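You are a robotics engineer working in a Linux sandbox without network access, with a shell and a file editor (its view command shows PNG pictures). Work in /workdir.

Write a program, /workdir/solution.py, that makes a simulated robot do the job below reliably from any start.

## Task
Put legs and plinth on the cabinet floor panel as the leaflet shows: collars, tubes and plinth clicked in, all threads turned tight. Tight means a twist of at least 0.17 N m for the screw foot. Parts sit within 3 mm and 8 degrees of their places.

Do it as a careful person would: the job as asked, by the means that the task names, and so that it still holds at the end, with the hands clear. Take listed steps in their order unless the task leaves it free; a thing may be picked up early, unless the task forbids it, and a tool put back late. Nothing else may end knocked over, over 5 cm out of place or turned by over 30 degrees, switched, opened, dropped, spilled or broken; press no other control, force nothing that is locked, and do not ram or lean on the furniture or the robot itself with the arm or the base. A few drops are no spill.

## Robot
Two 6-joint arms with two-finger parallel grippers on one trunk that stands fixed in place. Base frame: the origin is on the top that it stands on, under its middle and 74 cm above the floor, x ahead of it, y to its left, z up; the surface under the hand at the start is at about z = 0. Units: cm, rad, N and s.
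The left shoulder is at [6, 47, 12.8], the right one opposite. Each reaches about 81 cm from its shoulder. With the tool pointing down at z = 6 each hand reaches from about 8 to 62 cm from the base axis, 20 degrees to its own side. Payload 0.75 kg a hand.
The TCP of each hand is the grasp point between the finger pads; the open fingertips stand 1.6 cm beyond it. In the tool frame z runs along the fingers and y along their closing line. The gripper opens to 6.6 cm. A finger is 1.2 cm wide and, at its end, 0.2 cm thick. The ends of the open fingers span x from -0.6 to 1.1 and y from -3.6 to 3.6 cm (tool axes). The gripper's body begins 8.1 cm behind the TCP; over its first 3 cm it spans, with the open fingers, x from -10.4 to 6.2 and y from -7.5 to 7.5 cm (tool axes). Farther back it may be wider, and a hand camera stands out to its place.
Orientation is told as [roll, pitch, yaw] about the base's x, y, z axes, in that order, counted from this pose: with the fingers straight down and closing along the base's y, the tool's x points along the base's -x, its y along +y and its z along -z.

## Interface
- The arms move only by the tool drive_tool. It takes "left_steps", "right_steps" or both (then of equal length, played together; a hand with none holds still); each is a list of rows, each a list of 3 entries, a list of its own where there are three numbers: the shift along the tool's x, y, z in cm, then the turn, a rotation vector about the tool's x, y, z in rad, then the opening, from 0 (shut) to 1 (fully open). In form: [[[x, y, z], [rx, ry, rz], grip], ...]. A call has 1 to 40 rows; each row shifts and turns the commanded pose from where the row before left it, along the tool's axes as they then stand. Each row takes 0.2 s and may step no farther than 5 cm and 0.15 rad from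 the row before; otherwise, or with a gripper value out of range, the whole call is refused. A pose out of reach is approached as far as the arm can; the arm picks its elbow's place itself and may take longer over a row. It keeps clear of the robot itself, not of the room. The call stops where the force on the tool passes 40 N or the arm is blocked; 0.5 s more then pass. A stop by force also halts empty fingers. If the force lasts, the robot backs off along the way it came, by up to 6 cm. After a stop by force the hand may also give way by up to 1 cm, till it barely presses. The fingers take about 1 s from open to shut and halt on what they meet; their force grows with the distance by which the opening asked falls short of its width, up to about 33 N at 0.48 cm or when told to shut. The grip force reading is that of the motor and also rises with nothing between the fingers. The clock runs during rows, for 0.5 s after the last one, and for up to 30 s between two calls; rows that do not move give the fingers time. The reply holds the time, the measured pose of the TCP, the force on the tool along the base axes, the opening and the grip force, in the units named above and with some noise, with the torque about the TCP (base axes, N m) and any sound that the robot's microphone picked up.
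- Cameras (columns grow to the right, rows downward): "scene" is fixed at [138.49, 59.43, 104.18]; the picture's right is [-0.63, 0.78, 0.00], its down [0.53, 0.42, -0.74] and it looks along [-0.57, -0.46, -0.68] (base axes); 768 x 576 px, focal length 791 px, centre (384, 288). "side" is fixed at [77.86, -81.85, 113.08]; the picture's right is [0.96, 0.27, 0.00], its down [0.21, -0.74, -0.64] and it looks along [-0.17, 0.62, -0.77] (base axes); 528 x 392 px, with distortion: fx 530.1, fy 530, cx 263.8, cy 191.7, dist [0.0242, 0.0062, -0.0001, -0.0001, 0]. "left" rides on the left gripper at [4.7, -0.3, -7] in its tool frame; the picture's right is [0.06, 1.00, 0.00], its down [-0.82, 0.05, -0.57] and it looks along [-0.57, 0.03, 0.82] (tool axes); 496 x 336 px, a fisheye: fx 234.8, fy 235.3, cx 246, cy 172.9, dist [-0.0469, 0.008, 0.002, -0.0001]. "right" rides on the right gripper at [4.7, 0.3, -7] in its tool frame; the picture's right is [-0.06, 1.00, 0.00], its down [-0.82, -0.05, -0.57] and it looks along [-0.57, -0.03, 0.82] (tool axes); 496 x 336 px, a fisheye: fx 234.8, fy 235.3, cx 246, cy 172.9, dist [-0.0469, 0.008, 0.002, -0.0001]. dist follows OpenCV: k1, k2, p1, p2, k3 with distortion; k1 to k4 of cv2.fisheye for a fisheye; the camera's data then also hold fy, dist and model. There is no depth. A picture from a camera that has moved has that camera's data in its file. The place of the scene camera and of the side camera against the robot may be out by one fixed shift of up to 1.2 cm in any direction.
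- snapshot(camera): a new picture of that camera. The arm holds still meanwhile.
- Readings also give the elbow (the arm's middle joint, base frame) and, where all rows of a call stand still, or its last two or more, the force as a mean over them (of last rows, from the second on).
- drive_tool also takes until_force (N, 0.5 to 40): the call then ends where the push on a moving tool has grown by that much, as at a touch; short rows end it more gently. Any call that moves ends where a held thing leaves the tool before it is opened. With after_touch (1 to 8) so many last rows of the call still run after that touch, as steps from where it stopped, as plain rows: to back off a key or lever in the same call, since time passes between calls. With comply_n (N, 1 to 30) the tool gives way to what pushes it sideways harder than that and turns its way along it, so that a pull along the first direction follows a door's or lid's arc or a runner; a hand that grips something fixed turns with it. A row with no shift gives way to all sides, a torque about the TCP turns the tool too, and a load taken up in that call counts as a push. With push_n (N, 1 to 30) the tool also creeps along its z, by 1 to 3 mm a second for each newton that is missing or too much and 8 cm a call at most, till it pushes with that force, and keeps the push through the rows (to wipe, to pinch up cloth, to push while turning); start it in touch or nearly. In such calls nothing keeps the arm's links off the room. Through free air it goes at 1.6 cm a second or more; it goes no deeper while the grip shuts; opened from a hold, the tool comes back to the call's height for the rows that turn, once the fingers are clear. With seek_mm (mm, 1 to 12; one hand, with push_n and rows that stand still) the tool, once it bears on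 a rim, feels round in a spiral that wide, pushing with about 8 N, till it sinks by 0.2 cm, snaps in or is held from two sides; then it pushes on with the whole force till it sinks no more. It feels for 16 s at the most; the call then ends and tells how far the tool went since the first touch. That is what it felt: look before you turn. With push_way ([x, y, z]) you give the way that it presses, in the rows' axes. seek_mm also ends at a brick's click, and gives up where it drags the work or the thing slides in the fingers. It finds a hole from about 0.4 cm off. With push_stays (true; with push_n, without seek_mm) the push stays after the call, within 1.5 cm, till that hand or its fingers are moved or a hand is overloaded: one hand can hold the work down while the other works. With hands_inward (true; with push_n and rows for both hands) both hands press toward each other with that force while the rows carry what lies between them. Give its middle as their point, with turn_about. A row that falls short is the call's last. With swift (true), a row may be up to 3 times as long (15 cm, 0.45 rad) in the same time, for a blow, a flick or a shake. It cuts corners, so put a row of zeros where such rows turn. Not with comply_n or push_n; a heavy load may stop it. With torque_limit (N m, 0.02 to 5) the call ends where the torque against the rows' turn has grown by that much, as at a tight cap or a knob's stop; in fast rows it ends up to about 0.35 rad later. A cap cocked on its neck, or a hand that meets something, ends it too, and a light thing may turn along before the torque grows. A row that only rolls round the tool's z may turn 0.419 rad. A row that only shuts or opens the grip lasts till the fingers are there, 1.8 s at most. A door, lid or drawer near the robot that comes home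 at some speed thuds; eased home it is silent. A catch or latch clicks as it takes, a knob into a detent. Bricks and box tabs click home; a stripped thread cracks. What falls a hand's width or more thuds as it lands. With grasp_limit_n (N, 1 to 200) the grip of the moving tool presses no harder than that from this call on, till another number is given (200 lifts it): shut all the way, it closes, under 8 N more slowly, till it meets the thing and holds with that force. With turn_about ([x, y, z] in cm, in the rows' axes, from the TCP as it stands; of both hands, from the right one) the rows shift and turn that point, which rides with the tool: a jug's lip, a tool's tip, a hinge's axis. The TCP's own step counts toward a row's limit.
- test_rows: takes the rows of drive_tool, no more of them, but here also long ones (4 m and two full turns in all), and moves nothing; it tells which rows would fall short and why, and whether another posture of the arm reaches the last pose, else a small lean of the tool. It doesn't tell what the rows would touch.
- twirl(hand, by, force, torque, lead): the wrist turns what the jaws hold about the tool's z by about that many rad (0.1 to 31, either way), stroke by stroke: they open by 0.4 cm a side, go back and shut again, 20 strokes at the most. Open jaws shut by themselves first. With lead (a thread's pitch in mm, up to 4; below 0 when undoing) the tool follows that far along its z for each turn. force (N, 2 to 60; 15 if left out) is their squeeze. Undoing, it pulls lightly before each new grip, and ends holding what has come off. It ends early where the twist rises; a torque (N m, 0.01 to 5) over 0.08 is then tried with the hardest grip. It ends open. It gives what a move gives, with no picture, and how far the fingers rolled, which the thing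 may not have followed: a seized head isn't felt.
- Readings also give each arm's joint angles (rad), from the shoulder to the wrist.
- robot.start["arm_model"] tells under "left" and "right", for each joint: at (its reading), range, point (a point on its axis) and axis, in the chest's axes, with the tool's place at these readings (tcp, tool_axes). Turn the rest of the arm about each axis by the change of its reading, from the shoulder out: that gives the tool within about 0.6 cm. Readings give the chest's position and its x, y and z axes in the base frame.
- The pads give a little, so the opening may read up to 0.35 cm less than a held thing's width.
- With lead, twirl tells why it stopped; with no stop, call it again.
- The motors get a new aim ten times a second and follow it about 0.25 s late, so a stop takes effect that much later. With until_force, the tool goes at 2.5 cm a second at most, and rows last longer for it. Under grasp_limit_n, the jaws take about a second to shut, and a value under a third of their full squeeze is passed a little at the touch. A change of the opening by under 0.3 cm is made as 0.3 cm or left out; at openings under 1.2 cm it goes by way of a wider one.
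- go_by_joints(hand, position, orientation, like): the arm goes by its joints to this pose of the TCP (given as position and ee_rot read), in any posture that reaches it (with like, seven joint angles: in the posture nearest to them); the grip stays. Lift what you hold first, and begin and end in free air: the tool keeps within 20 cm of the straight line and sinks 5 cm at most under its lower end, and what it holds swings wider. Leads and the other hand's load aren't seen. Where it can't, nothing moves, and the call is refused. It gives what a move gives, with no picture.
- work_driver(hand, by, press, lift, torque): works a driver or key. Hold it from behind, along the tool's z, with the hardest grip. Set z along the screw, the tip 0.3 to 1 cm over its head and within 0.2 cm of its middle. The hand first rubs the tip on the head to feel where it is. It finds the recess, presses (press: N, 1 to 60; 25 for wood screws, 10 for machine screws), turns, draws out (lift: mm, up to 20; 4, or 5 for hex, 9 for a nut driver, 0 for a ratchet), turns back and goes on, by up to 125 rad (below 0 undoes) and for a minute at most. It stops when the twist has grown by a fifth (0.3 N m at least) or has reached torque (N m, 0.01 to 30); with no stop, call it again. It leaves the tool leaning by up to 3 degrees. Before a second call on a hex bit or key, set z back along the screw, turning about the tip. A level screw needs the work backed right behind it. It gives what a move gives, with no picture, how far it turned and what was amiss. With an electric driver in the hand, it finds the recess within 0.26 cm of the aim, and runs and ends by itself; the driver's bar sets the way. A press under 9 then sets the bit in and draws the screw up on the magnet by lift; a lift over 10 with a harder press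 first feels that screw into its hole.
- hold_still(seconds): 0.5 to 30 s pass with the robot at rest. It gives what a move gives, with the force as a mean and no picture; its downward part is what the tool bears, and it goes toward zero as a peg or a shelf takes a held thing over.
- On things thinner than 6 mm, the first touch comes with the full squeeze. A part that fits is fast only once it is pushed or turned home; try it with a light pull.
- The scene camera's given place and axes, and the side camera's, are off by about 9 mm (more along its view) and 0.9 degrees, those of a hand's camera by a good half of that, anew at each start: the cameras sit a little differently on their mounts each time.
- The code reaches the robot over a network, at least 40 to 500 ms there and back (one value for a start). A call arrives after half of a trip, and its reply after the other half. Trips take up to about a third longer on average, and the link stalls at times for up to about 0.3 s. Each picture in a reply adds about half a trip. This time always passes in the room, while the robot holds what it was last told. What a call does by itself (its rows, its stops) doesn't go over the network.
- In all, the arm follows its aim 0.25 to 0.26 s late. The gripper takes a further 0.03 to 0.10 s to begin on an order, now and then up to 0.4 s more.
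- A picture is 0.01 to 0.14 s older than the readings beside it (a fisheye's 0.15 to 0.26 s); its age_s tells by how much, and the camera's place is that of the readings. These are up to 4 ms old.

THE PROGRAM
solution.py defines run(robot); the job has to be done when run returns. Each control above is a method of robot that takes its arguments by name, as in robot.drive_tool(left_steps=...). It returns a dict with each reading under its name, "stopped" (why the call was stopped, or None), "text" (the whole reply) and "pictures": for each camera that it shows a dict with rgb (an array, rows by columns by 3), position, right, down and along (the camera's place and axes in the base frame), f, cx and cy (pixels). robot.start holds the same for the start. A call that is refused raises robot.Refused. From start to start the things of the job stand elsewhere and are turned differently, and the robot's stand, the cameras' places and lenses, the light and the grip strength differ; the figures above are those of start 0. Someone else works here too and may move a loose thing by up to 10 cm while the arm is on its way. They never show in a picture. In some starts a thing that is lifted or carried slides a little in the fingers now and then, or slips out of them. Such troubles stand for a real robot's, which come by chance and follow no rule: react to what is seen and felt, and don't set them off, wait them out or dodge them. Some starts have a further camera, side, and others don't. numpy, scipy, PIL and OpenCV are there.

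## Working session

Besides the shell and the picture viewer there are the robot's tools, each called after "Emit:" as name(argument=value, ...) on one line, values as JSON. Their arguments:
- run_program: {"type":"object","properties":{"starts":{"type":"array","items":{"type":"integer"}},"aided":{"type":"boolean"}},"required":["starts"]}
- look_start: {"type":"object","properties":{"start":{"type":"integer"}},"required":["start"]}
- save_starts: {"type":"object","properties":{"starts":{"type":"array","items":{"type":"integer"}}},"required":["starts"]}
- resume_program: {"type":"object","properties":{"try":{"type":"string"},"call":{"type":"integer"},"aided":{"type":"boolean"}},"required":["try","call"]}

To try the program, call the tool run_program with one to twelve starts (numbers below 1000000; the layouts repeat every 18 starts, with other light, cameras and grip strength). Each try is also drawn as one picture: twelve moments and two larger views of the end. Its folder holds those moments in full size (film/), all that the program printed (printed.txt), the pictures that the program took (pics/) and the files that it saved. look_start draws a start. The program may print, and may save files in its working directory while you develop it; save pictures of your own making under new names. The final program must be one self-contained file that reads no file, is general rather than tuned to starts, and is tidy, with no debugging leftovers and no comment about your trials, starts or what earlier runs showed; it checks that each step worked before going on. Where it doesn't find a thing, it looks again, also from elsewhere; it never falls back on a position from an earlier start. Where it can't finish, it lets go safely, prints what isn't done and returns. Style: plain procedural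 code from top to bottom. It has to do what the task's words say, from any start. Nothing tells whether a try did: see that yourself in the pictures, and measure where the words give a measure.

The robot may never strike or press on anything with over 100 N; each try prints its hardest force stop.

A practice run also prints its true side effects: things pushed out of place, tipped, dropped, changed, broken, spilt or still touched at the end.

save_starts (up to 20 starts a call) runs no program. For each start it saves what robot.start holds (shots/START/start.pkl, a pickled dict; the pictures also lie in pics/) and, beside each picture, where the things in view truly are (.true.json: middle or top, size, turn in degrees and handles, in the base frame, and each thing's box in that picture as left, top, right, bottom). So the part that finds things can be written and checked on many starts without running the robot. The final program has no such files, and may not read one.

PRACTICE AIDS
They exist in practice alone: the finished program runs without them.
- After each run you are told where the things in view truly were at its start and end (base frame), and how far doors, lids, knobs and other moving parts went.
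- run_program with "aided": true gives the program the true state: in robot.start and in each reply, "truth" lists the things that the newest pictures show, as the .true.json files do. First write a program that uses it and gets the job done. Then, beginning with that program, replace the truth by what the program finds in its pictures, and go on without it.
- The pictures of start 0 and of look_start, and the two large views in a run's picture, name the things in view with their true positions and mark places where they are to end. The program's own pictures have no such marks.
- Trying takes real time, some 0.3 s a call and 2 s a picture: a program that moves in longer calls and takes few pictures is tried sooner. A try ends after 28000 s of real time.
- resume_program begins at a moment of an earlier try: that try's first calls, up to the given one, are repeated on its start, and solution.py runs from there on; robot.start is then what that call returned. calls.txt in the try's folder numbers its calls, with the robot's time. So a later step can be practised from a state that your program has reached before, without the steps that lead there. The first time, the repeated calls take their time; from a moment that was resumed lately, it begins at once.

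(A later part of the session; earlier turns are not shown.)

Emit:
run_program(starts=[0,13,58,5,7,10,15,20], aided=true)

```text
start 0: the program ran to its end; ended at 2253 s after 980 calls; force stops 1, the hardest at 40 N; side effects: none; picture: runs/022_start0/film.png
truly, at the start (base frame, cm): plinth clip middle [63.5, 31.7, 1.7], turned 90.0 degrees; plinth clip middle [63.5, 40.7, 1.7], turned 90.0 degrees; leg collar middle [66.7, -20.5, 2.6], turned 90.0 degrees; leg tube middle [66.7, -29.5, 5.0], turned 90.0 degrees; screw foot middle [52.5, 31.7, 3.0], turned 90.0 degrees; leg collar middle [58.9, -29.5, 2.6], turned 90.0 degrees; leg tube middle [58.9, -20.5, 5.0], turned 90.0 degrees; screw foot middle [43.8, 31.7, 3.0], turned 90.0 degrees; leg collar middle [51.1, -20.5, 2.6], turned 90.0 degrees; leg tube middle [51.1, -29.5, 5.0], turned 90.0 degrees; screw foot middle [52.5, 40.7, 3.0], turned 90.0 degrees; leg collar middle [43.3, -29.5, 2.6], turned 90.0 degrees; leg tube middle [43.3, -20.5, 5.0], turned 90.0 degrees; screw foot middle [43.8, 40.7, 3.0], turned 90.0 degrees; plinth middle [42.9, 5.5, 5.5], turned 90.0 degrees; leg leaflet middle [20.3, 3.0, 13.3], turned 78.0 degrees
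truly, at the end (base frame, cm): plinth clip middle [53.1, -7.8, 5.9], turned 92.0 degrees; plinth clip middle [51.9, 19.1, 5.9], turned 92.0 degrees; leg collar middle [63.5, -7.4, 3.4], turned 123.0 degrees; leg tube middle [62.4, 19.6, 7.2], turned 170.0 degrees; screw foot middle [52.9, 19.2, 10.6], turned 78.0 degrees; leg collar middle [52.9, 19.2, 3.4], turned 98.0 degrees; leg tube middle [52.9, 19.2, 7.2], turned 130.0 degrees; screw foot middle [62.4, 19.6, 10.6], turned 131.0 degrees; leg collar middle [54.0, -7.8, 3.4], turned 62.0 degrees; leg tube middle [63.5, -7.4, 7.2], turned 78.0 degrees; screw foot middle [54.0, -7.8, 10.6], turned 87.0 degrees; leg collar middle [62.4, 19.6, 3.4], turned 109.0 degrees; leg tube middle [54.0, -7.8, 7.2], turned 93.0 degrees; screw foot middle [63.5, -7.4, 10.6], turned 88.0 degrees; plinth middle [48.9, 5.5, 7.3], turned 93.0 degrees; grey kit board middle [55.0, 5.5, 1.6], turned 90.0 degrees

start 13: the program ran to its end; ended at 1920 s after 749 calls; force stops 2, the hardest at 40 N; side effects: none; picture: runs/022_start13/film.png
truly, at the start (base frame, cm): plinth clip middle [63.5, 31.7, 1.7], turned 90.0 degrees; plinth clip middle [63.5, 40.7, 1.7], turned 90.0 degrees; leg collar middle [66.7, -20.5, 2.6], turned 90.0 degrees; leg tube middle [66.7, -29.5, 5.0], turned 90.0 degrees; screw foot middle [52.5, 31.7, 3.0], turned 90.0 degrees; leg collar middle [58.9, -29.5, 2.6], turned 90.0 degrees; leg tube middle [58.9, -20.5, 5.0], turned 90.0 degrees; screw foot middle [43.8, 31.7, 3.0], turned 90.0 degrees; leg collar middle [51.1, -20.5, 2.6], turned 90.0 degrees; leg tube middle [51.1, -29.5, 5.0], turned 90.0 degrees; screw foot middle [52.5, 40.7, 3.0], turned 90.0 degrees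; leg collar middle [43.3, -29.5, 2.6], turned 90.0 degrees; leg tube middle [43.3, -20.5, 5.0], turned 90.0 degrees; screw foot middle [43.8, 40.7, 3.0], turned 90.0 degrees; plinth middle [42.9, 5.5, 5.5], turned 90.0 degrees; leg leaflet middle [16.3, 4.0, 13.3], turned 91.0 degrees
truly, at the end (base frame, cm): plinth clip middle [53.4, 19.4, 5.9], turned 87.0 degrees; plinth clip middle [51.2, -7.5, 5.9], turned 86.0 degrees; leg collar middle [61.7, -8.4, 3.4], turned 116.0 degrees; leg tube middle [61.7, -8.4, 7.2], turned 78.0 degrees; screw foot middle [54.4, 19.3, 10.6], turned 12.0 degrees; leg collar middle [54.4, 19.3, 3.4], turned 125.0 degrees; leg tube middle [52.2, -7.6, 7.2], turned 78.0 degrees; screw foot middle [63.9, 18.5, 10.6], turned 84.0 degrees; leg collar middle [52.2, -7.6, 3.4], turned 56.0 degrees; leg tube middle [63.9, 18.5, 7.2], turned 147.0 degrees; screw foot middle [61.7, -8.4, 10.6], turned 65.0 degrees; leg collar middle [63.9, 18.5, 3.4], turned 104.0 degrees; leg tube middle [54.4, 19.3, 7.2], turned 115.0 degrees; screw foot middle [52.2, -7.6, 10.6], turned 85.0 degrees; plinth middle [48.7, 6.2, 7.3], turned 86.0 degrees; grey kit board middle [55.1, 5.5, 1.6], turned 90.0 degrees

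start 58: the program ran to its end; ended at 1009 s after 598 calls; force stops 0; side effects: none; picture: runs/022_start58/film.png
truly, at the start (base frame, cm): plinth clip middle [63.5, 31.7, 1.7], turned 90.0 degrees; plinth clip middle [63.5, 40.7, 1.7], turned 90.0 degrees; leg collar middle [66.7, -20.5, 2.6], turned 90.0 degrees; leg tube middle [66.7, -29.5, 5.0], turned 90.0 degrees; screw foot middle [52.5, 31.7, 3.0], turned 90.0 degrees; leg collar middle [58.9, -29.5, 2.6], turned 90.0 degrees; leg tube middle [58.9, -20.5, 5.0], turned 90.0 degrees; screw foot middle [43.8, 31.7, 3.0], turned 90.0 degrees; leg collar middle [51.1, -20.5, 2.6], turned 90.0 degrees; leg tube middle [51.1, -29.5, 5.0], turned 90.0 degrees; screw foot middle [52.5, 40.7, 3.0], turned 90.0 degrees; leg collar middle [43.3, -29.5, 2.6], turned 90.0 degrees; leg tube middle [43.3, -20.5, 5.0], turned 90.0 degrees; screw foot middle [43.8, 40.7, 3.0], turned 90.0 degrees; plinth middle [42.9, 5.5, 5.5], turned 90.0 degrees; leg leaflet middle [18.5, 4.0, 13.3], turned 98.0 degrees
truly, at the end (base frame, cm): plinth clip middle [63.5, 31.7, 1.7], turned 90.0 degrees; plinth clip middle [63.5, 40.7, 1.7], turned 90.0 degrees; leg collar middle [65.2, -8.0, 3.4], turned 121.0 degrees; leg tube middle [52.2, 4.1, 4.4], turned -85.0 degrees; screw foot middle [52.5, 31.7, 3.0], turned 90.0 degrees; leg collar middle [55.5, 19.0, 3.4], turned 128.0 degrees; leg tube middle [65.2, -8.0, 7.2], turned 128.0 degrees; screw foot middle [43.8, 31.7, 3.0], turned 90.0 degrees; leg collar middle [55.7, -8.0, 3.4], turned 58.0 degrees; leg tube middle [55.5, 19.0, 7.2], turned 138.0 degrees; screw foot middle [52.5, 40.7, 3.0], turned 90.0 degrees; leg collar middle [65.0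, 19.0, 3.4], turned 109.0 degrees; leg tube middle [65.0, 19.0, 7.2], turned 138.0 degrees; screw foot middle [43.8, 40.7, 3.0], turned 90.0 degrees; plinth middle [42.9, 5.5, 5.5], turned 90.0 degrees; grey kit board middle [55.0, 5.5, 1.6], turned 90.0 degrees

start 5: the program ran to its end; ended at 2355 s after 1015 calls; force stops 0; side effects: none; picture: runs/022_start5/film.png
truly, at the start (base frame, cm): plinth clip middle [63.5, 31.7, 1.7], turned 90.0 degrees; plinth clip middle [63.5, 40.7, 1.7], turned 90.0 degrees; leg collar middle [66.7, -20.5, 2.6], turned 90.0 degrees; leg tube middle [66.7, -29.5, 5.0], turned 90.0 degrees; screw foot middle [52.5, 31.7, 3.0], turned 90.0 degrees; leg collar middle [58.9, -29.5, 2.6], turned 90.0 degrees; leg tube middle [58.9, -20.5, 5.0], turned 90.0 degrees; screw foot middle [43.8, 31.7, 3.0], turned 90.0 degrees; leg collar middle [51.1, -20.5, 2.6], turned 90.0 degrees; leg tube middle [51.1, -29.5, 5.0], turned 90.0 degrees; screw foot middle [52.5, 40.7, 3.0], turned 90.0 degrees; leg collar middle [43.3, -29.5, 2.6], turned 90.0 degrees; leg tube middle [43.3, -20.5, 5.0], turned 90.0 degrees; screw foot middle [43.8, 40.7, 3.0], turned 90.0 degrees; plinth middle [42.9, 5.5, 5.5], turned 90.0 degrees; leg leaflet middle [17.6, 2.4, 13.3], turned 88.0 degrees
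truly, at the end (base frame, cm): plinth clip middle [49.5, -8.9, 5.9], turned 84.0 degrees; plinth clip middle [52.0, 18.0, 5.9], turned 81.0 degrees; leg collar middle [52.9, 17.8, 3.4], turned 143.0 degrees; leg tube middle [62.4, 17.0, 7.2], turned 152.0 degrees; screw foot middle [62.4, 17.0, 10.6], turned 53.0 degrees; leg collar middle [59.9, -9.9, 3.4], turned 126.0 degrees; leg tube middle [59.9, -9.9, 7.2], turned 85.0 degrees; screw foot middle [50.5, -9.1, 10.6], turned 85.0 degrees; leg collar middle [50.5, -9.1, 3.4], turned 92.0 degrees; leg tube middle [50.5, -9.1, 7.2], turned 99.0 degrees; screw foot middle [59.9, -9.9, 10.6], turned 55.0 degrees; leg collar middle [62.4, 17.0, 3.4], turned 107.0 degrees; leg tube middle [52.9, 17.8, 7.2], turned 115.0 degrees; screw foot middle [44.3, 39.4, 3.5], turned -3.0 degrees; plinth middle [42.9, 5.5, 5.5], turned 90.0 degrees; grey kit board middle [55.0, 5.5, 1.6], turned 90.0 degrees

start 7: the program ran to its end; ended at 1821 s after 737 calls; force stops 0; side effects: none; picture: runs/022_start7/film.png
truly, at the start (base frame, cm): plinth clip middle [63.5, 31.7, 1.7], turned 90.0 degrees; plinth clip middle [63.5, 40.7, 1.7], turned 90.0 degrees; leg collar middle [66.7, -20.5, 2.6], turned 90.0 degrees; leg tube middle [66.7, -29.5, 5.0], turned 90.0 degrees; screw foot middle [52.5, 31.7, 3.0], turned 90.0 degrees; leg collar middle [58.9, -29.5, 2.6], turned 90.0 degrees; leg tube middle [58.9, -20.5, 5.0], turned 90.0 degrees; screw foot middle [43.8, 31.7, 3.0], turned 90.0 degrees; leg collar middle [51.1, -20.5, 2.6], turned 90.0 degrees; leg tube middle [51.1, -29.5, 5.0], turned 90.0 degrees; screw foot middle [52.5, 40.7, 3.0], turned 90.0 degrees; leg collar middle [43.3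, -29.5, 2.6], turned 90.0 degrees; leg tube middle [43.3, -20.5, 5.0], turned 90.0 degrees; screw foot middle [43.8, 40.7, 3.0], turned 90.0 degrees; plinth middle [42.9, 5.5, 5.5], turned 90.0 degrees; leg leaflet middle [20.1, 9.1, 13.3], turned 94.0 degrees
truly, at the end (base frame, cm): plinth clip middle [49.0, -11.7, 5.9], turned 78.0 degrees; plinth clip middle [54.5, 14.7, 5.9], turned 78.0 degrees; leg collar middle [55.5, 14.5, 3.4], turned 148.0 degrees; leg tube middle [64.8, 12.6, 7.2], turned 147.0 degrees; screw foot middle [55.5, 14.5, 10.6], turned 71.0 degrees; leg collar middle [59.2, -13.9, 3.4], turned 118.0 degrees; leg tube middle [59.2, -13.9, 7.2], turned 70.0 degrees; screw foot middle [64.8, 12.6, 10.6], turned 109.0 degrees; leg collar middle [49.9, -11.9, 3.4], turned 86.0 degrees; leg tube middle [49.9, -11.9, 7.2], turned 94.0 degrees; screw foot middle [59.2, -13.9, 10.6], turned 57.0 degrees; leg collar middle [64.8, 12.6, 3.4], turned 101.0 degrees; leg tube middle [55.5, 14.5, 7.2], turned 109.0 degrees; screw foot middle [49.9, -11.9, 10.6], turned 63.0 degrees; plinth middle [48.2, 2.3, 7.3], turned 79.0 degrees; leg leaflet middle [20.1, 9.1, 13.3], turned 94.0 degrees

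start 10: the program crashed; ended at 1359 s after 616 calls; force stops 2, the hardest at 40 N; side effects: leg foot3 is still touched; cabinet legs leaflet is still touched; cabinet legs leaflet does not stay where it was left; picture: runs/022_start10/film.png
truly, at the start (base frame, cm): plinth clip middle [63.5, 31.7, 1.7], turned 90.0 degrees; plinth clip middle [63.5, 40.7, 1.7], turned 90.0 degrees; leg collar middle [66.7, -20.5, 2.6], turned 90.0 degrees; leg tube middle [66.7, -29.5, 5.0], turned 90.0 degrees; screw foot middle [52.5, 31.7, 3.0], turned 90.0 degrees; leg collar middle [58.9, -29.5, 2.6], turned 90.0 degrees; leg tube middle [58.9, -20.5, 5.0], turned 90.0 degrees; screw foot middle [43.8, 31.7, 3.0], turned 90.0 degrees; leg collar middle [51.1, -20.5, 2.6], turned 90.0 degrees; leg tube middle [51.1, -29.5, 5.0], turned 90.0 degrees; screw foot middle [52.5, 40.7, 3.0], turned 90.0 degrees; leg collar middle [43.3, -29.5, 2.6], turned 90.0 degrees; leg tube middle [43.3, -20.5, 5.0], turned 90.0 degrees; screw foot middle [43.8, 40.7, 3.0], turned 90.0 degrees; plinth middle [42.9, 5.5, 5.5], turned 90.0 degrees
truly, at the end (base frame, cm): plinth clip middle [48.9, -11.2, 5.9], turned 79.0 degrees; plinth clip middle [53.8, 15.3, 5.9], turned 81.0 degrees; leg collar middle [54.7, 15.1, 3.4], turned 149.0 degrees; leg tube middle [64.1, 13.4, 7.2], turned 149.0 degrees; screw foot middle [52.5, 31.7, 3.0], turned 90.0 degrees; leg collar middle [59.2, -13.1, 3.4], turned 119.0 degrees; leg tube middle [59.2, -13.1, 7.2], turned 73.0 degrees; screw foot middle [43.8, 31.7, 3.0], turned 90.0 degrees; leg collar middle [49.8, -11.4, 3.4], turned 87.0 degrees; leg tube middle [49.8, -11.4, 7.2], turned 96.0 degrees; screw foot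 middle [59.2, -13.1, 10.6], turned 18.0 degrees; leg collar middle [64.1, 13.4, 3.4], turned 101.0 degrees; leg tube middle [54.7, 15.1, 7.2], turned 111.0 degrees; screw foot middle [49.6, -10.8, 16.3], turned 63.0 degrees; plinth middle [42.9, 5.5, 5.5], turned 89.0 degrees; cabinet floor panel middle [55.7, 1.2, 1.8], turned 80.0 degrees
Traceback (most recent call last):
  File "solution.py", line 1689, in run
    do_step(job, kind, hole)
    ~~~~~~~^^^^^^^^^^^^^^^^^
  File "solution.py", line 1674, in do_step
    fit_part(job, kind, hole)
    ~~~~~~~~^^^^^^^^^^^^^^^^^
  File "solution.py", line 1458, in fit_part
    goal = put_in(job, carry, hole)
  File "solution.py", line 1432, in put_in
    rise(job, arm, entry[2, 3] + 1.5 - part["T"][2, 3])
    ~~~~^^^^^^^^^^^^^^^^^^^^^^^^^^^^^^^^^^^^^^^^^^^^^^^
  File "solution.py", line 1258, in rise
    follow(job, arm, qs[1:])
    ~~~~~~^^^^^^^^^^^^^^^^^^
  File "solution.py", line 949, in follow
    return drive(job, arm, leading_aims(arm, [arm["q"]] + qs), rest)
  File "solution.py", line 913, in drive
    return play(job, arm, rows_through(arm, aims, rest, pace), **options)
  File "solution.py", line 909, in play
    return reply
           ^^^^^
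UnboundLocalError: cannot access local variable 'reply' where it is not associated with a value

start 15: the program crashed; ended at 1151 s after 576 calls; force stops 2, the hardest at 40 N; side effects: leg foot2 is still touched; cabinet legs leaflet is still touched; picture: runs/022_start15/film.png
truly, at the start (base frame, cm): plinth clip middle [63.5, 31.7, 1.7], turned 90.0 degrees; plinth clip middle [63.5, 40.7, 1.7], turned 90.0 degrees; leg collar middle [66.7, -20.5, 2.6], turned 90.0 degrees; leg tube middle [66.7, -29.5, 5.0], turned 90.0 degrees; screw foot middle [52.5, 31.7, 3.0], turned 90.0 degrees; leg collar middle [58.9, -29.5, 2.6], turned 90.0 degrees; leg tube middle [58.9, -20.5, 5.0], turned 90.0 degrees; screw foot middle [43.8, 31.7, 3.0], turned 90.0 degrees; leg collar middle [51.1, -20.5, 2.6], turned 90.0 degrees; leg tube middle [51.1, -29.5, 5.0], turned 90.0 degrees; screw foot middle [52.5, 40.7, 3.0], turned 90.0 degrees; leg collar middle [43.3, -29.5, 2.6], turned 90.0 degrees; leg tube middle [43.3, -20.5, 5.0], turned 90.0 degrees; screw foot middle [43.8, 40.7, 3.0], turned 90.0 degrees; plinth middle [42.9, 5.5, 5.5], turned 90.0 degrees; leg leaflet middle [20.5, 8.5, 13.3], turned 82.0 degrees
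truly, at the end (base frame, cm): plinth clip middle [51.6, -9.6, 5.9], turned 84.0 degrees; plinth clip middle [54.2, 17.3, 5.9], turned 86.0 degrees; leg collar middle [55.2, 17.2, 3.4], turned 137.0 degrees; leg tube middle [64.6, 16.2, 7.2], turned 154.0 degrees; screw foot middle [52.5, 31.6, 3.0], turned 90.0 degrees; leg collar middle [62.1, -10.6, 3.4], turned 124.0 degrees; leg tube middle [62.1, -10.6, 7.2], turned 77.0 degrees; screw foot middle [43.8, 31.7, 3.0], turned 90.0 degrees; leg collar middle [52.6, -9.7, 3.4], turned 92.0 degrees; leg tube middle [52.6, -9.7, 7.2], turned 100.0 degrees; screw foot middle [53.0, -9.1, 16.4], turned 77.0 degrees; leg collar middle [64.6, 16.2, 3.4], turned 108.0 degrees; leg tube middle [55.2, 17.2, 7.2], turned 92.0 degrees; screw foot middle [62.1, -10.6, 10.6], turned 85.0 degrees; plinth middle [42.9, 5.5, 5.5], turned 90.0 degrees; cabinet floor panel middle [57.4, 3.4, 1.8], turned 85.0 degrees
Traceback (most recent call last):
  File "solution.py", line 1689, in run
    do_step(job, kind, hole)
    ~~~~~~~^^^^^^^^^^^^^^^^^
  File "solution.py", line 1674, in do_step
    fit_part(job, kind, hole)
    ~~~~~~~~^^^^^^^^^^^^^^^^^
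  File "solution.py", line 1458, in fit_part
    goal = put_in(job, carry, hole)
  File "solution.py", line 1432, in put_in
    rise(job, arm, entry[2, 3] + 1.5 - part["T"][2, 3])
    ~~~~^^^^^^^^^^^^^^^^^^^^^^^^^^^^^^^^^^^^^^^^^^^^^^^
  File "solution.py", line 1258, in rise
    follow(job, arm, qs[1:])
    ~~~~~~^^^^^^^^^^^^^^^^^^
  File "solution.py", line 949, in follow
    return drive(job, arm, leading_aims(arm, [arm["q"]] + qs), rest)
  File "solution.py", line 913, in drive
    return play(job, arm, rows_through(arm, aims, rest, pace), **options)
  File "solution.py", line 909, in play
    return reply
           ^^^^^
UnboundLocalError: cannot access local variable 'reply' where it is not associated with a value

start 20: the program ran to its end; ended at 804 s after 400 calls; force stops 0; side effects: none; picture: runs/022_start20/film.png
truly, at the start (base frame, cm): plinth clip middle [63.5, 31.7, 1.7], turned 90.0 degrees; plinth clip middle [63.5, 40.7, 1.7], turned 90.0 degrees; leg collar middle [66.7, -20.5, 2.6], turned 90.0 degrees; leg tube middle [66.7, -29.5, 5.0], turned 90.0 degrees; screw foot middle [52.5, 31.7, 3.0], turned 90.0 degrees; leg collar middle [58.9, -29.5, 2.6], turned 90.0 degrees; leg tube middle [58.9, -20.5, 5.0], turned 90.0 degrees; screw foot middle [43.8, 31.7, 3.0], turned 90.0 degrees; leg collar middle [51.1, -20.5, 2.6], turned 90.0 degrees; leg tube middle [51.1, -29.5, 5.0], turned 90.0 degrees; screw foot middle [52.5, 40.7, 3.0], turned 90.0 degrees; leg collar middle [43.3, -29.5, 2.6], turned 90.0 degrees; leg tube middle [43.3, -20.5, 5.0], turned 90.0 degrees; screw foot middle [43.8, 40.7, 3.0], turned 90.0 degrees; plinth middle [42.9, 5.5, 5.5], turned 90.0 degrees; leg leaflet middle [17.2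, 2.1, 13.3], turned 88.0 degrees
truly, at the end (base frame, cm): plinth clip middle [63.5, 31.7, 1.7], turned 90.0 degrees; plinth clip middle [63.5, 40.7, 1.7], turned 90.0 degrees; leg collar middle [55.7, 18.9, 3.4], turned 144.0 degrees; leg tube middle [65.2, 18.8, 7.2], turned 157.0 degrees; screw foot middle [52.5, 31.7, 3.0], turned 90.0 degrees; leg collar middle [65.0, -8.2, 3.4], turned 127.0 degrees; leg tube middle [65.0, -8.2, 7.2], turned 89.0 degrees; screw foot middle [43.8, 31.7, 3.0], turned 90.0 degrees; leg collar middle [55.5, -8.1, 3.4], turned 96.0 degrees; leg tube middle [58.9, -39.4, 4.1], turned 74.0 degrees; screw foot middle [52.5, 40.7, 3.0], turned 90.0 degrees; leg collar middle [65.2, 18.8, 3.4], turned 112.0 degrees; leg tube middle [51.4, -39.4, 4.1], turned 60.0 degrees; screw foot middle [43.8, 40.7, 3.0], turned 90.0 degrees; plinth middle [42.9, 5.5, 5.5], turned 90.0 degrees; grey kit board middle [55.0, 5.5, 1.6], turned 90.0 degrees
```

```bash
cd /workdir; cat /tmp/b.txt | cut -c1-330; python3 dev/summ.py runs/022_start0 runs/022_start13 runs/022_start58 runs/022_start5 | cut -c1-330
```

```text
  seed 1 moved tube [50.81 -0.51] [58.94  4.84]
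seed 1 carries 24 worst 2.3
seed 2 carries 24 worst 2.2
  seed 3 moved clip [63.18 39.7 ] [64.71 35.43]
seed 3 carries 24 worst 2.0
  seed 4 moved clip [63.29 30.7 ] [60.39 26.78]
seed 4 carries 24 worst 2.5
  seed 5 moved tube [ 58.66 -40.11] [ 66.54 -39.08]
seed 5 carries 24 worst 2.0
  seed 6 moved tube [ 66.27 -30.33] [ 58.43 -33.1 ]
seed 6 carries 24 worst 2.3
  seed 7 moved foot [51.19 39.7 ] [58.72 38.45]
seed 7 carries 24 worst 2.3
  seed 8 moved clip [63.29 30.7 ] [60.83 33.42]
seed 8 carries 25 worst 2.7
  seed 9 moved tube [ 66.27 -30.33] [ 66.21 -24.69]
seed 9 carries 24 worst 2.0
  seed 10 moved clip [63.18 39.7 ] [61.69 30.96]
seed 10 carries 24 worst 2.3
  seed 11 moved tube [ 58.22 -21.42] [ 56.83 -17.71]
seed 11 carries 23 worst 2.4
  seed 12 moved tube [50.76 -0.55] [56.52 -1.62]
seed 12 carries 24 worst 2.3
  seed 13 moved foot [54.76  3.35] [57.32 -2.45]
seed 13 carries 25 worst 3.4
  seed 14 moved collar [ 66.17 -21.33] [ 61.94 -23.16]
seed 14 carries 24 worst 2.8
  seed 15 moved foot [51.19 39.7 ] [58.01 38.31]
seed 15 carries 24 worst 2.5
  seed 16 moved tube [ 42.69 -32.08] [ 50.48 -27.42]
seed 16 carries 24 worst 2.7
  seed 17 moved clip [54.91  1.81] [50.47 -0.4 ]
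seed 17 carries 25 worst 4.7
  seed 18 moved foot [55.08  3.62] [56.53  0.02]
seed 18 carries 24 worst 2.4
  seed 19 moved tube [ 50.96 -40.24] [ 45.94 -43.93]
seed 19 carries 24 worst 2.3
  seed 20 moved foot [54.69  3.45] [53.67 10.12]
seed 20 carries 25 worst 2.7
== runs/022_start0
   28 r collar ->(57,1) t0.7 w4.12 L(-1.1,0.0,-0)
   71 l collar ->(66,20) t0.7 w4.12 L(0.4,-0.0,-8) P1:17.2
  115 r tube   ->(44,-38) t0.2 w3.24 SLID[0.05, 0.02, 0.04][0.5, -2.1, -0.0] L(-2.2,-1.5,1)
  154 r collar ->(57,1) t0.7 w4.16 L(-3.5,1.3,-0)
  184 l collar ->(56,20) t0.7 w4.12 L(-0.7,0.5,1) SLID[-0.1, 0.12, 0.0][3.0, 2.8, -0.0] L(1.1,0.3,0) SLID[-0.08, 0.09, 0.01][2.4, 2.0, -0.1] L(-1.9,0.2,-8) P1:12.2
  248 r tube   ->(60,-38) t0.3 w3.2 SLID[0.13, 0.03, 0.0][0.4, -2.4, 0.0] L(-1.2,-0.6,1)
  284 r collar ->(66,-7) t0.8 w4.16 L(0.7,-0.1,-4) P1:9.64
  321 r collar ->(57,-7) t0.9 w4.16 L(0.2,0.1,-2) P1:19.6
  367 r tube   ->(53,1) t0.6 w3.24 L(-2.8,0.1,0)
  397 l tube   ->(66,20) t0.6 w3.2 L(-0.3,0.6,-3) P1:24.9
  446 r tube   ->(66,-7) t0.8 w3.24 SLID[0.3, 0.17, -0.0][1.3, -2.0, -0.0] L(0.9,0.2,-3) L(0.6,-0.3,-0) L(-0.1,0.0,-2) P1:22.0
  528 r tube   ->(52,1) t0.6 w3.28 SLID[0.18, 0.32, -0.0][2.0, -1.4, -0.0] L(-2.4,-1.5,1)
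  560 l tube   ->(56,20) t0.6 w3.24 L(1.6,-1.4,-2) P1:25.4
  605 r tube   ->(56,-7) t0.5 w3.28 L(0.4,2.3,-2) P1:18.3
  654 l clip   ->(56,5) t0.6 w4.36 L(-1.4,-0.8,-0)
  690 r clip   ->(56,-7) t0.7 w4.32 L(-1.2,0.1,-0) SLID[0.07, 0.0, 0.06][-0.4, 0.7, 3.6]
  743 l clip   ->(56,20) t0.3 w4.24 L(-0.1,1.0,-13)
  782 l foot   ->(58,5) t0.7 w5.0 L(-1.3,0.2,0)
  819 r foot   ->(66,-7) t1.0 w5.04 L(0.2,0.5,-1) L(1.8,0.1,-1) L(0.9,1.8,0) L(0.1,0.4,0) L(0.2,-0.2,1) L(1.6,1.3,1) L(1.2,0.5,2) L(-0.9,0.6,2) L(-0.6,-1.8,-1) STOP !!Setback: the fingers have no hold of a foot.
 1236 l foot   ->(56,-8) t1.1 !!Setback: the left hand's picture does not match the kit.
 1283 l foot   ->(56,-8) t1.1 !!Setback: the left hand's picture does not match the kit.
 1328 l foot   ->(56,-8) t1.1 w5.0 SLID[0.21, -0.4, 0.03][-3.7, -2.0, -0.0] L(0.2,-1.3,-1) L(0.9,-1.2,1) L(0.0,-1.1,-3)
 1641 l foot   ->(66,19) t0.7 w5.04 L(1.7,-0.6,-3)
 1934 l foot   ->(54,20) t0.2 w5.0 L(0.1,-0.4,-8)
 2119 l plinth ->(51,6) t0.5 !!Setback: a plinth is not where it was seen.
 2157 l plinth ->(51,6) t0.5 !!Setback: a plinth is not where it was seen.
 2198 l plinth ->(51,6) t0.4 w1.16 L(-0.1,-0.8,-7) P1:17.0 !!Legs and plinth are fitted.
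== runs/022_start13
   30 r collar ->(55,1) t0.7 w4.12 L(-2.0,0.7,1)
   72 l collar ->(65,20) t0.7 w4.09 L(-1.2,0.3,-8) P1:15.9
  114 r tube   ->(59,-38) t0.2 w3.24 L(-0.9,-2.4,0)
  152 r collar ->(53,1) t0.6 w4.07 L(1.9,-1.8,0)
  181 l collar ->(55,20) t0.6 w4.14 L(-1.4,0.3,-8) P1:17.3
  224 r tube   ->(43,-38) t0.3 w3.22 SLID[0.12, 0.03, 0.02][0.7, -2.7, 0.0] L(-1.0,-2.9,1)
  262 r collar ->(65,-7) t0.8 w4.19 L(1.0,0.1,-8) P1:28.4
  304 r collar ->(55,-7) t0.9 w4.14 L(-0.8,-0.1,-8) P1:16.2
  343 r tube   ->(51,-1) t0.5 w3.24 L(-1.3,-0.7,1)
  374 l tube   ->(65,20) t0.6 w3.24 L(1.7,-0.7,0) P1:26.9
  422 r tube   ->(65,-7) t0.8 w3.24 L(0.8,0.8,-2) P1:27.2
  468 r tube   ->(51,-1) t0.5 w3.22 L(2.9,-1.7,1)
  499 l tube   ->(55,20) t0.6 w3.22 L(-1.0,-0.5,-8) P1:23.6
  540 r tube   ->(55,-7) t0.5 w3.27 L(-0.2,-0.5,-8) P1:23.0
  586 l clip   ->(55,3) t0.6 w4.37 L(0.8,-0.5,-0)
  623 r clip   ->(55,-7) t0.8 w4.26 L(0.2,1.2,-0)
  667 l clip   ->(55,20) t0.3 w4.35 L(-0.4,1.2,-11)
  705 l foot   ->(55,5) t0.5 w4.99 L(1.1,1.6,-0)
  739 r foot   ->(65,-7) t0.9 w4.99 L(0.5,0.3,-9) STOP !!Setback: the fingers have no hold of a foot.
 1047 l foot   ->(54,-8) t1.0 w5.04 SLID[0.17, -0.15, 0.04][-2.4, -2.3, -0.0] L(-0.1,-0.6,-3) STOP STOP
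 1331 l foot   ->(64,17) t0.7 w5.04 L(-0.5,-0.1,-11) STOP !!Setback: the fingers have no hold of a foot.
 1661 l foot   ->(53,20) t0.2 w5.04 L(-0.5,0.9,-2)
 1870 l plinth ->(50,7) t0.4 w1.15 L(-3.1,0.4,-10) P1:12.5 !!Legs and plinth are fitted.
== runs/022_start58
   28 r collar ->(55,1) t0.7 w4.16 L(-0.7,0.2,1)
   69 l collar ->(64,19) t0.7 w4.13 L(0.9,0.4,-6) P1:18.5
  110 r tube   ->(58,-39) t0.2 w3.25 L(-0.6,-2.2,2)
  148 r collar ->(53,1) t0.6 w4.13 L(-0.6,0.8,0)
  177 l collar ->(55,19) t0.6 w4.16 L(-3.0,-0.6,-2) L(1.0,1.9,-2) L(1.2,-0.3,-2) L(0.1,-1.3,-4) P1:19.2
  256 r tube   ->(50,-39) t0.3 w3.22 L(-0.9,-0.8,1)
  290 r collar ->(64,-8) t0.8 w4.19 L(0.4,0.2,-8) P1:15.7
  328 r collar ->(55,-8) t0.9 w4.11 L(-1.1,1.6,-8) P1:19.2
  367 r tube   ->(51,-1) t0.5 w3.25 SLID[0.28, 0.3, 0.16][3.1, -2.7, 0.0] L(1.4,2.9,2)
  395 l tube   ->(64,19) t0.6 !!Setback: a tube is not where it was seen.
  477 r tube   ->(51,-1) t0.5 w3.25 L(6.3,-6.2,2)
  516 l tube   ->(64,19) t0.7 w3.25 L(1.3,0.7,-2) L(1.1,-0.2,-1) L(-0.0,0.9,-1) L(0.1,-1.6,-4) P1:23.8
  588 r tube   ->(64,-8) t0.9 w3.25 L(-0.5,-0.5,-10) P1:21.7
  636 r tube   ->(51,-1) t0.5 w3.25 L(-0.9,1.2,2)
  664 l tube   ->(55,19) t0.6 w3.22 L(0.5,0.2,-7) P1:21.7 !!Setback: a part is not to be found. !!Setback: a part is not to be found. !!Setback: a part is not to be found. !!Setback: a part is not to be found. !!Setback: a part is not to be found. !!Stopping, as a tube could not be fitted. !!Not done: tube 1, clip 1, clip 3, foo
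== runs/022_start5
   30 r collar ->(55,0) t0.7 w4.14 L(0.0,-0.7,-0)
   74 l collar ->(65,19) t0.7 w4.07 L(-0.4,0.9,-8) P1:26.5
  119 r tube   ->(42,-31) t0.3 w3.26 L(-2.0,0.2,1)
  162 r collar ->(55,2) t0.8 w4.14 L(1.2,0.1,2)
  192 l collar ->(55,19) t0.6 w4.18 L(0.4,0.2,-7) P1:26.4
  240 r tube   ->(58,-39) t0.1 w3.26 L(0.2,-1.5,1)
  279 r collar ->(65,-8) t0.8 w4.14 L(0.9,-0.1,-6) P1:22.4
  320 r tube   ->(50,-39) t0.3 w3.22 L(-0.1,0.8,1)
  356 r collar ->(55,-8) t0.4 w4.18 L(0.0,0.1,-8) P1:21.0
  392 r tube   ->(51,-2) t0.5 w3.22 SLID[0.19, 0.29, 0.02][1.7, -1.0, 0.0] L(-0.1,-0.9,1)
  421 l tube   ->(64,19) t0.6 w3.26 L(-0.4,1.0,-7) P1:22.4
  470 r tube   ->(64,-8) t0.9 w3.26 L(1.3,1.0,-2) P1:23.4
  518 r tube   ->(51,-2) t0.5 w3.26 L(-0.1,0.8,1)
  553 l tube   ->(55,19) t0.6 w3.22 SLID[0.26, -0.17, 0.02][-1.2, -1.7, -0.0] L(0.5,-0.5,-3) P1:28.0
  603 r tube   ->(55,-8) t0.5 w3.26 L(0.0,0.2,-7) P1:17.7
  643 l clip   ->(55,2) t0.6 w4.37 L(-1.1,0.4,-1)
  681 r clip   ->(55,-8) t0.8 w4.25 SLID[0.29, 0.13, 0.04][-0.3, 0.4, -1.0] L(0.9,-0.4,-12) SLID[0.07, -0.02, 0.04][-0.1, -0.2, 6.4]
  731 l clip   ->(55,19) t0.3 w4.25 L(-1.2,0.5,-9)
  770 l foot   ->(55,4) t0.5 w5.03 L(0.3,-1.6,-0)
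  806 r foot   ->(64,-8) t0.9 w5.03 L(0.2,-0.2,-3) STOP !!Setback: the fingers have no hold of a foot. !!Setback: the fingers have no hold of a foot.
 1197 l foot   ->(51,-9) t1.0 w5.03 SLID[0.18, -0.28, 0.05][-3.6, -2.2, -0.0] L(1.0,-1.1,0) L(0.5,0.0,0) L(-0.9,-0.5,-2) L(2.2,-0.4,-0) L(0.7,1.3,0) L(-0.6,-0.8,-0) L(0.9,0.8,0) L(1.5,0.2,-0) L(-0.2,0.7,-0) L(0.5,-1.6,-3) L(0.3,0.8,-1) !!Setback: a foot does not go into its seat. L(4.9,0.4,12)
 1489 l foot   ->(50,-9) t1.0 w5.03 SLID[0.07, -0.21, -0.06][-2.5, -1.0, -0.0] L(2.3,-0.9,-2)
 1721 l foot   ->(63,16) t0.7 w5.0 L(0.0,0.5,-2) !!Setback: a part is not to be found. !!Setback: a part is not to be found. !!Setback: a part is not to be found. !!Setback: a part is not to be found. !!Setback: a part is not to be found. !!Stopping, as a foot could not be fitted. !!Not done: foot 3, plinth.
```

```bash
cd /workdir; python3 dev/summ.py runs/022_start7 runs/022_start10 runs/022_start15 runs/022_start20 | cut -c1-330
```

```text
== runs/022_start7
   28 r collar ->(55,2) t0.8 w4.1 L(-0.8,-0.5,-0)
   70 l collar ->(64,18) t0.6 w4.06 L(-0.7,0.8,-9) P1:19.1
  109 r tube   ->(43,-32) t0.3 w3.23 L(0.7,1.4,1)
  152 r collar ->(55,2) t0.8 w4.19 L(-1.2,0.1,0)
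  182 l collar ->(55,18) t0.6 w4.13 L(0.2,0.5,-3) P1:13.5
  218 r tube   ->(59,-40) t0.1 w3.26 L(-0.5,0.2,1)
  255 r collar ->(65,-9) t0.8 w4.13 L(-0.5,-0.2,-2) P1:22.2
  302 r tube   ->(51,-40) t0.3 w3.23 L(-1.2,-2.0,1)
  337 r collar ->(55,-9) t0.4 w4.19 L(-0.7,-0.3,-7) P1:19.8
  368 r tube   ->(51,-1) t0.6 w3.23 SLID[0.15, 0.26, 0.05][3.6, -2.4, 0.0] L(1.3,-0.0,1)
  396 l tube   ->(64,18) t0.6 w3.26 L(-0.7,1.0,-7) P1:18.8
  432 r tube   ->(64,-9) t0.9 w3.23 L(0.5,-0.1,-3) P1:24.7
  481 r tube   ->(51,-3) t0.5 w3.26 L(-1.0,0.4,1)
  511 l tube   ->(54,18) t0.6 w3.23 L(0.0,-0.0,-7) P1:24.2
  555 r tube   ->(55,-9) t0.5 w3.26 L(-0.4,-0.1,-9) P1:24.5
  595 l clip   ->(55,2) t0.6 w4.38 L(-0.9,0.5,-1)
  631 r clip   ->(55,-9) t0.8 w4.35 L(0.1,0.3,-1)
  678 l clip   ->(54,18) t0.3 w4.26 L(0.1,0.8,-10)
  715 l foot   ->(55,4) t0.5 w5.02 L(-2.3,-0.3,-1)
  748 r foot   ->(64,-9) t0.9 w4.99 L(0.8,1.0,-3) !!Setback: the fingers have no hold of a foot. SLID[-0.01, 0.0, -0.35][-0.0, -0.0, -0.0] !!Setback: the fingers have no hold of a foot.
 1108 l foot   ->(49,-11) t1.0 w5.02 SLID[0.25, -0.36, 0.04][-1.5, -0.9, 0.0] L(1.0,-0.5,-4)
 1335 l foot   ->(64,12) t0.8 w5.02 L(0.4,0.5,-5)
 1575 l foot   ->(55,13) t0.4 w4.99 L(0.2,0.9,-4)
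 1769 l plinth ->(49,1) t0.5 w1.15 L(1.7,0.4,-10) P1:18.9 !!Legs and plinth are fitted.
== runs/022_start10
   33 r collar ->(56,-0) t0.7 w4.13 L(-0.6,-1.2,-0)
   75 l collar ->(65,18) t0.7 w4.06 L(-0.9,0.1,-7) P1:27.3
  116 r tube   ->(43,-32) t0.3 w3.22 L(-1.2,-1.9,0)
  158 r collar ->(56,2) t0.8 w4.19 L(-0.4,1.3,0)
  187 l collar ->(55,18) t0.6 w4.13 L(-0.4,-0.2,-3) P1:15.8
  230 r tube   ->(59,-40) t0.1 w3.25 L(-0.9,-3.4,0)
  267 r collar ->(65,-9) t0.8 w4.13 L(0.1,-0.8,-2) P1:23.9
  315 r tube   ->(51,-40) t0.3 w3.22 L(0.5,-2.5,1)
  350 r collar ->(56,-9) t0.4 w4.19 L(0.9,0.2,-8) P1:20.0
  389 r tube   ->(51,-3) t0.5 w3.24 SLID[0.21, 0.27, 0.19][1.1, -1.2, -0.0] L(-0.4,1.2,1)
  418 l tube   ->(65,18) t0.6 w3.25 L(0.5,-0.5,-1) L(0.5,-0.6,-2) P1:21.3
  474 r tube   ->(65,-9) t0.9 w3.25 L(0.6,-0.7,-12) P1:23.6
  522 r tube   ->(52,-3) t0.5 w3.26 L(-0.5,-1.6,1)
  553 l tube   ->(55,18) t0.6 w3.22 L(-0.2,-0.2,-5) P1:20.1
  598 r tube   ->(56,-9) t0.5 w3.25 L(-0.6,-0.4,-14) P1:25.0
  639 l clip   ->(55,1) t0.6 w4.38 SLID[0.01, -0.01, 0.1][-0.2, -0.4, 6.4] L(-1.6,0.7,1)
  679 r clip   ->(55,-9) t0.8 w4.32 L(0.3,0.1,-14)
  725 l clip   ->(55,18) t0.3 w4.25 L(-1.4,0.7,-7)
  771 l foot   ->(55,3) t0.5 w5.01 L(-0.8,-1.2,-0)
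  807 r foot   ->(65,-9) t0.9 w5.01 L(0.8,0.1,-15) !!Setback: the fingers have no hold of a foot. !!Setback: the fingers have no hold of a foot. !!Setback: the fingers have no hold of a foot. !!Setback: the fingers have no hold of a foot.
 1320 l foot   ->(50,-12) t1.0 w5.03 STOP SLID[0.14, -0.25, 0.13][-2.8, -1.5, -0.0] L(-0.4,0.2,27) STOP
== runs/022_start15
   27 r collar ->(56,0) t0.8 w4.14 L(-3.1,0.7,0)
   69 l collar ->(65,19) t0.7 w4.07 L(-0.7,0.3,-6) P1:16.8
  106 r tube   ->(43,-31) t0.3 w3.2 L(-2.2,-2.0,1)
  146 r collar ->(56,2) t0.8 w4.18 SLID[0.19, 0.17, 0.29][1.9, -2.0, -0.0] L(-0.9,0.8,2)
  175 l collar ->(56,19) t0.6 w4.14 L(-0.8,0.2,-7) P1:22.7
  214 r tube   ->(60,-39) t0.1 w3.24 L(-0.1,-0.5,1)
  250 r collar ->(66,-8) t0.8 w4.14 L(-0.4,-0.8,-7) P1:25.2
  286 r tube   ->(52,-39) t0.3 w3.24 L(1.8,-1.5,2)
  316 r collar ->(56,-8) t0.5 w4.18 L(-0.1,-0.8,-8) P1:22.3
  348 r tube   ->(52,0) t0.6 w3.24 SLID[0.02, 0.08, 0.27][0.8, 0.2, 0.0] L(-0.8,-2.8,3)
  377 l tube   ->(65,19) t0.6 w3.24 L(2.1,0.1,1) P1:19.7
  419 r tube   ->(65,-8) t0.9 w3.24 L(0.2,-0.4,-7) P1:19.8
  462 r tube   ->(52,2) t0.7 w3.28 L(0.2,-1.9,1)
  492 l tube   ->(56,19) t0.5 w3.24 L(0.7,-0.9,-0) P1:17.5
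  528 r tube   ->(56,-8) t0.5 w3.24 L(-0.4,-0.2,-7) P1:23.6
  567 l clip   ->(56,2) t0.6 w4.39 L(-1.3,-0.8,-0)
  601 r clip   ->(56,-8) t0.8 w4.32 L(0.1,-0.2,-10)
  642 l clip   ->(56,19) t0.3 w4.25 L(2.1,-1.6,2) L(0.5,-0.8,-1)
  692 l foot   ->(56,4) t0.6 w5.0 L(0.6,-3.3,0)
  727 r foot   ->(65,-8) t0.9 w5.0 L(0.4,-0.4,-9) !!Setback: the fingers have no hold of a foot.
 1028 l foot   ->(53,-10) t1.0 !!Setback: the left hand's picture does not match the kit.
 1073 l foot   ->(53,-10) t1.0 !!Setback: the left hand's picture does not match the kit.
 1116 l foot   ->(53,-10) t1.0 w5.0 SLID[0.08, -0.13, 0.14][-2.5, -1.9, -0.0] STOP L(6.5,3.4,30) STOP
== runs/022_start20
   31 r collar ->(57,-1) t0.8 w4.16 L(-1.1,0.2,0)
   76 l collar ->(66,18) t0.7 w4.06 L(0.2,0.3,-7) P1:22.6
  124 r tube   ->(44,-32) t0.3 w3.25 L(-1.1,-1.9,1)
  167 r collar ->(57,1) t0.8 w4.18 L(-2.4,-0.3,1)
  197 l collar ->(57,18) t0.6 w4.18 L(-0.4,1.2,-7) P1:20.8
  244 r tube   ->(59,-40) t0.1 w3.25 L(-1.7,-3.6,0)
  283 r collar ->(66,-9) t0.8 w4.15 L(0.1,0.1,-1) P1:22.0
  326 r tube   ->(51,-40) t0.3 w3.23 SLID[0.06, 0.01, 0.1][0.3, -2.1, 0.0] L(2.2,-2.8,1)
  362 r collar ->(56,-9) t0.5 w4.18 L(-0.3,0.2,-2) P1:14.4
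  402 r tube   ->(52,-1) t0.6 w3.24 SLID[0.03, 0.12, 0.27][1.3, -0.1, 0.0] L(-0.1,-1.6,3)
  435 l tube   ->(66,18) t0.6 w3.28 L(0.5,1.2,-6) P1:21.6
  490 r tube   ->(66,-9) t0.9 w3.26 L(-0.2,0.7,-1) L(1.5,0.2,0) L(0.7,0.8,0) P1:21.8
  575 r tube   ->(52,-1) t0.6 !!Setback: the right hand's picture does not match the kit.
  621 r tube   ->(52,-1) t0.6 !!Setback: the right hand's picture does not match the kit.
  672 r tube   ->(52,-1) t0.6 !!Setback: the right hand's picture does not match the kit.
  724 r tube   ->(52,-1) t0.6 !!Setback: the right hand's picture does not match the kit.
  776 r tube   ->(52,-1) t0.6 !!Setback: the right hand's picture does not match the kit. !!Stopping, as a tube could not be fitted. !!Not done: tube 3, tube 1, clip 1, clip 3, foot 2, foot 1, foot 4, foot 3, plinth.
```

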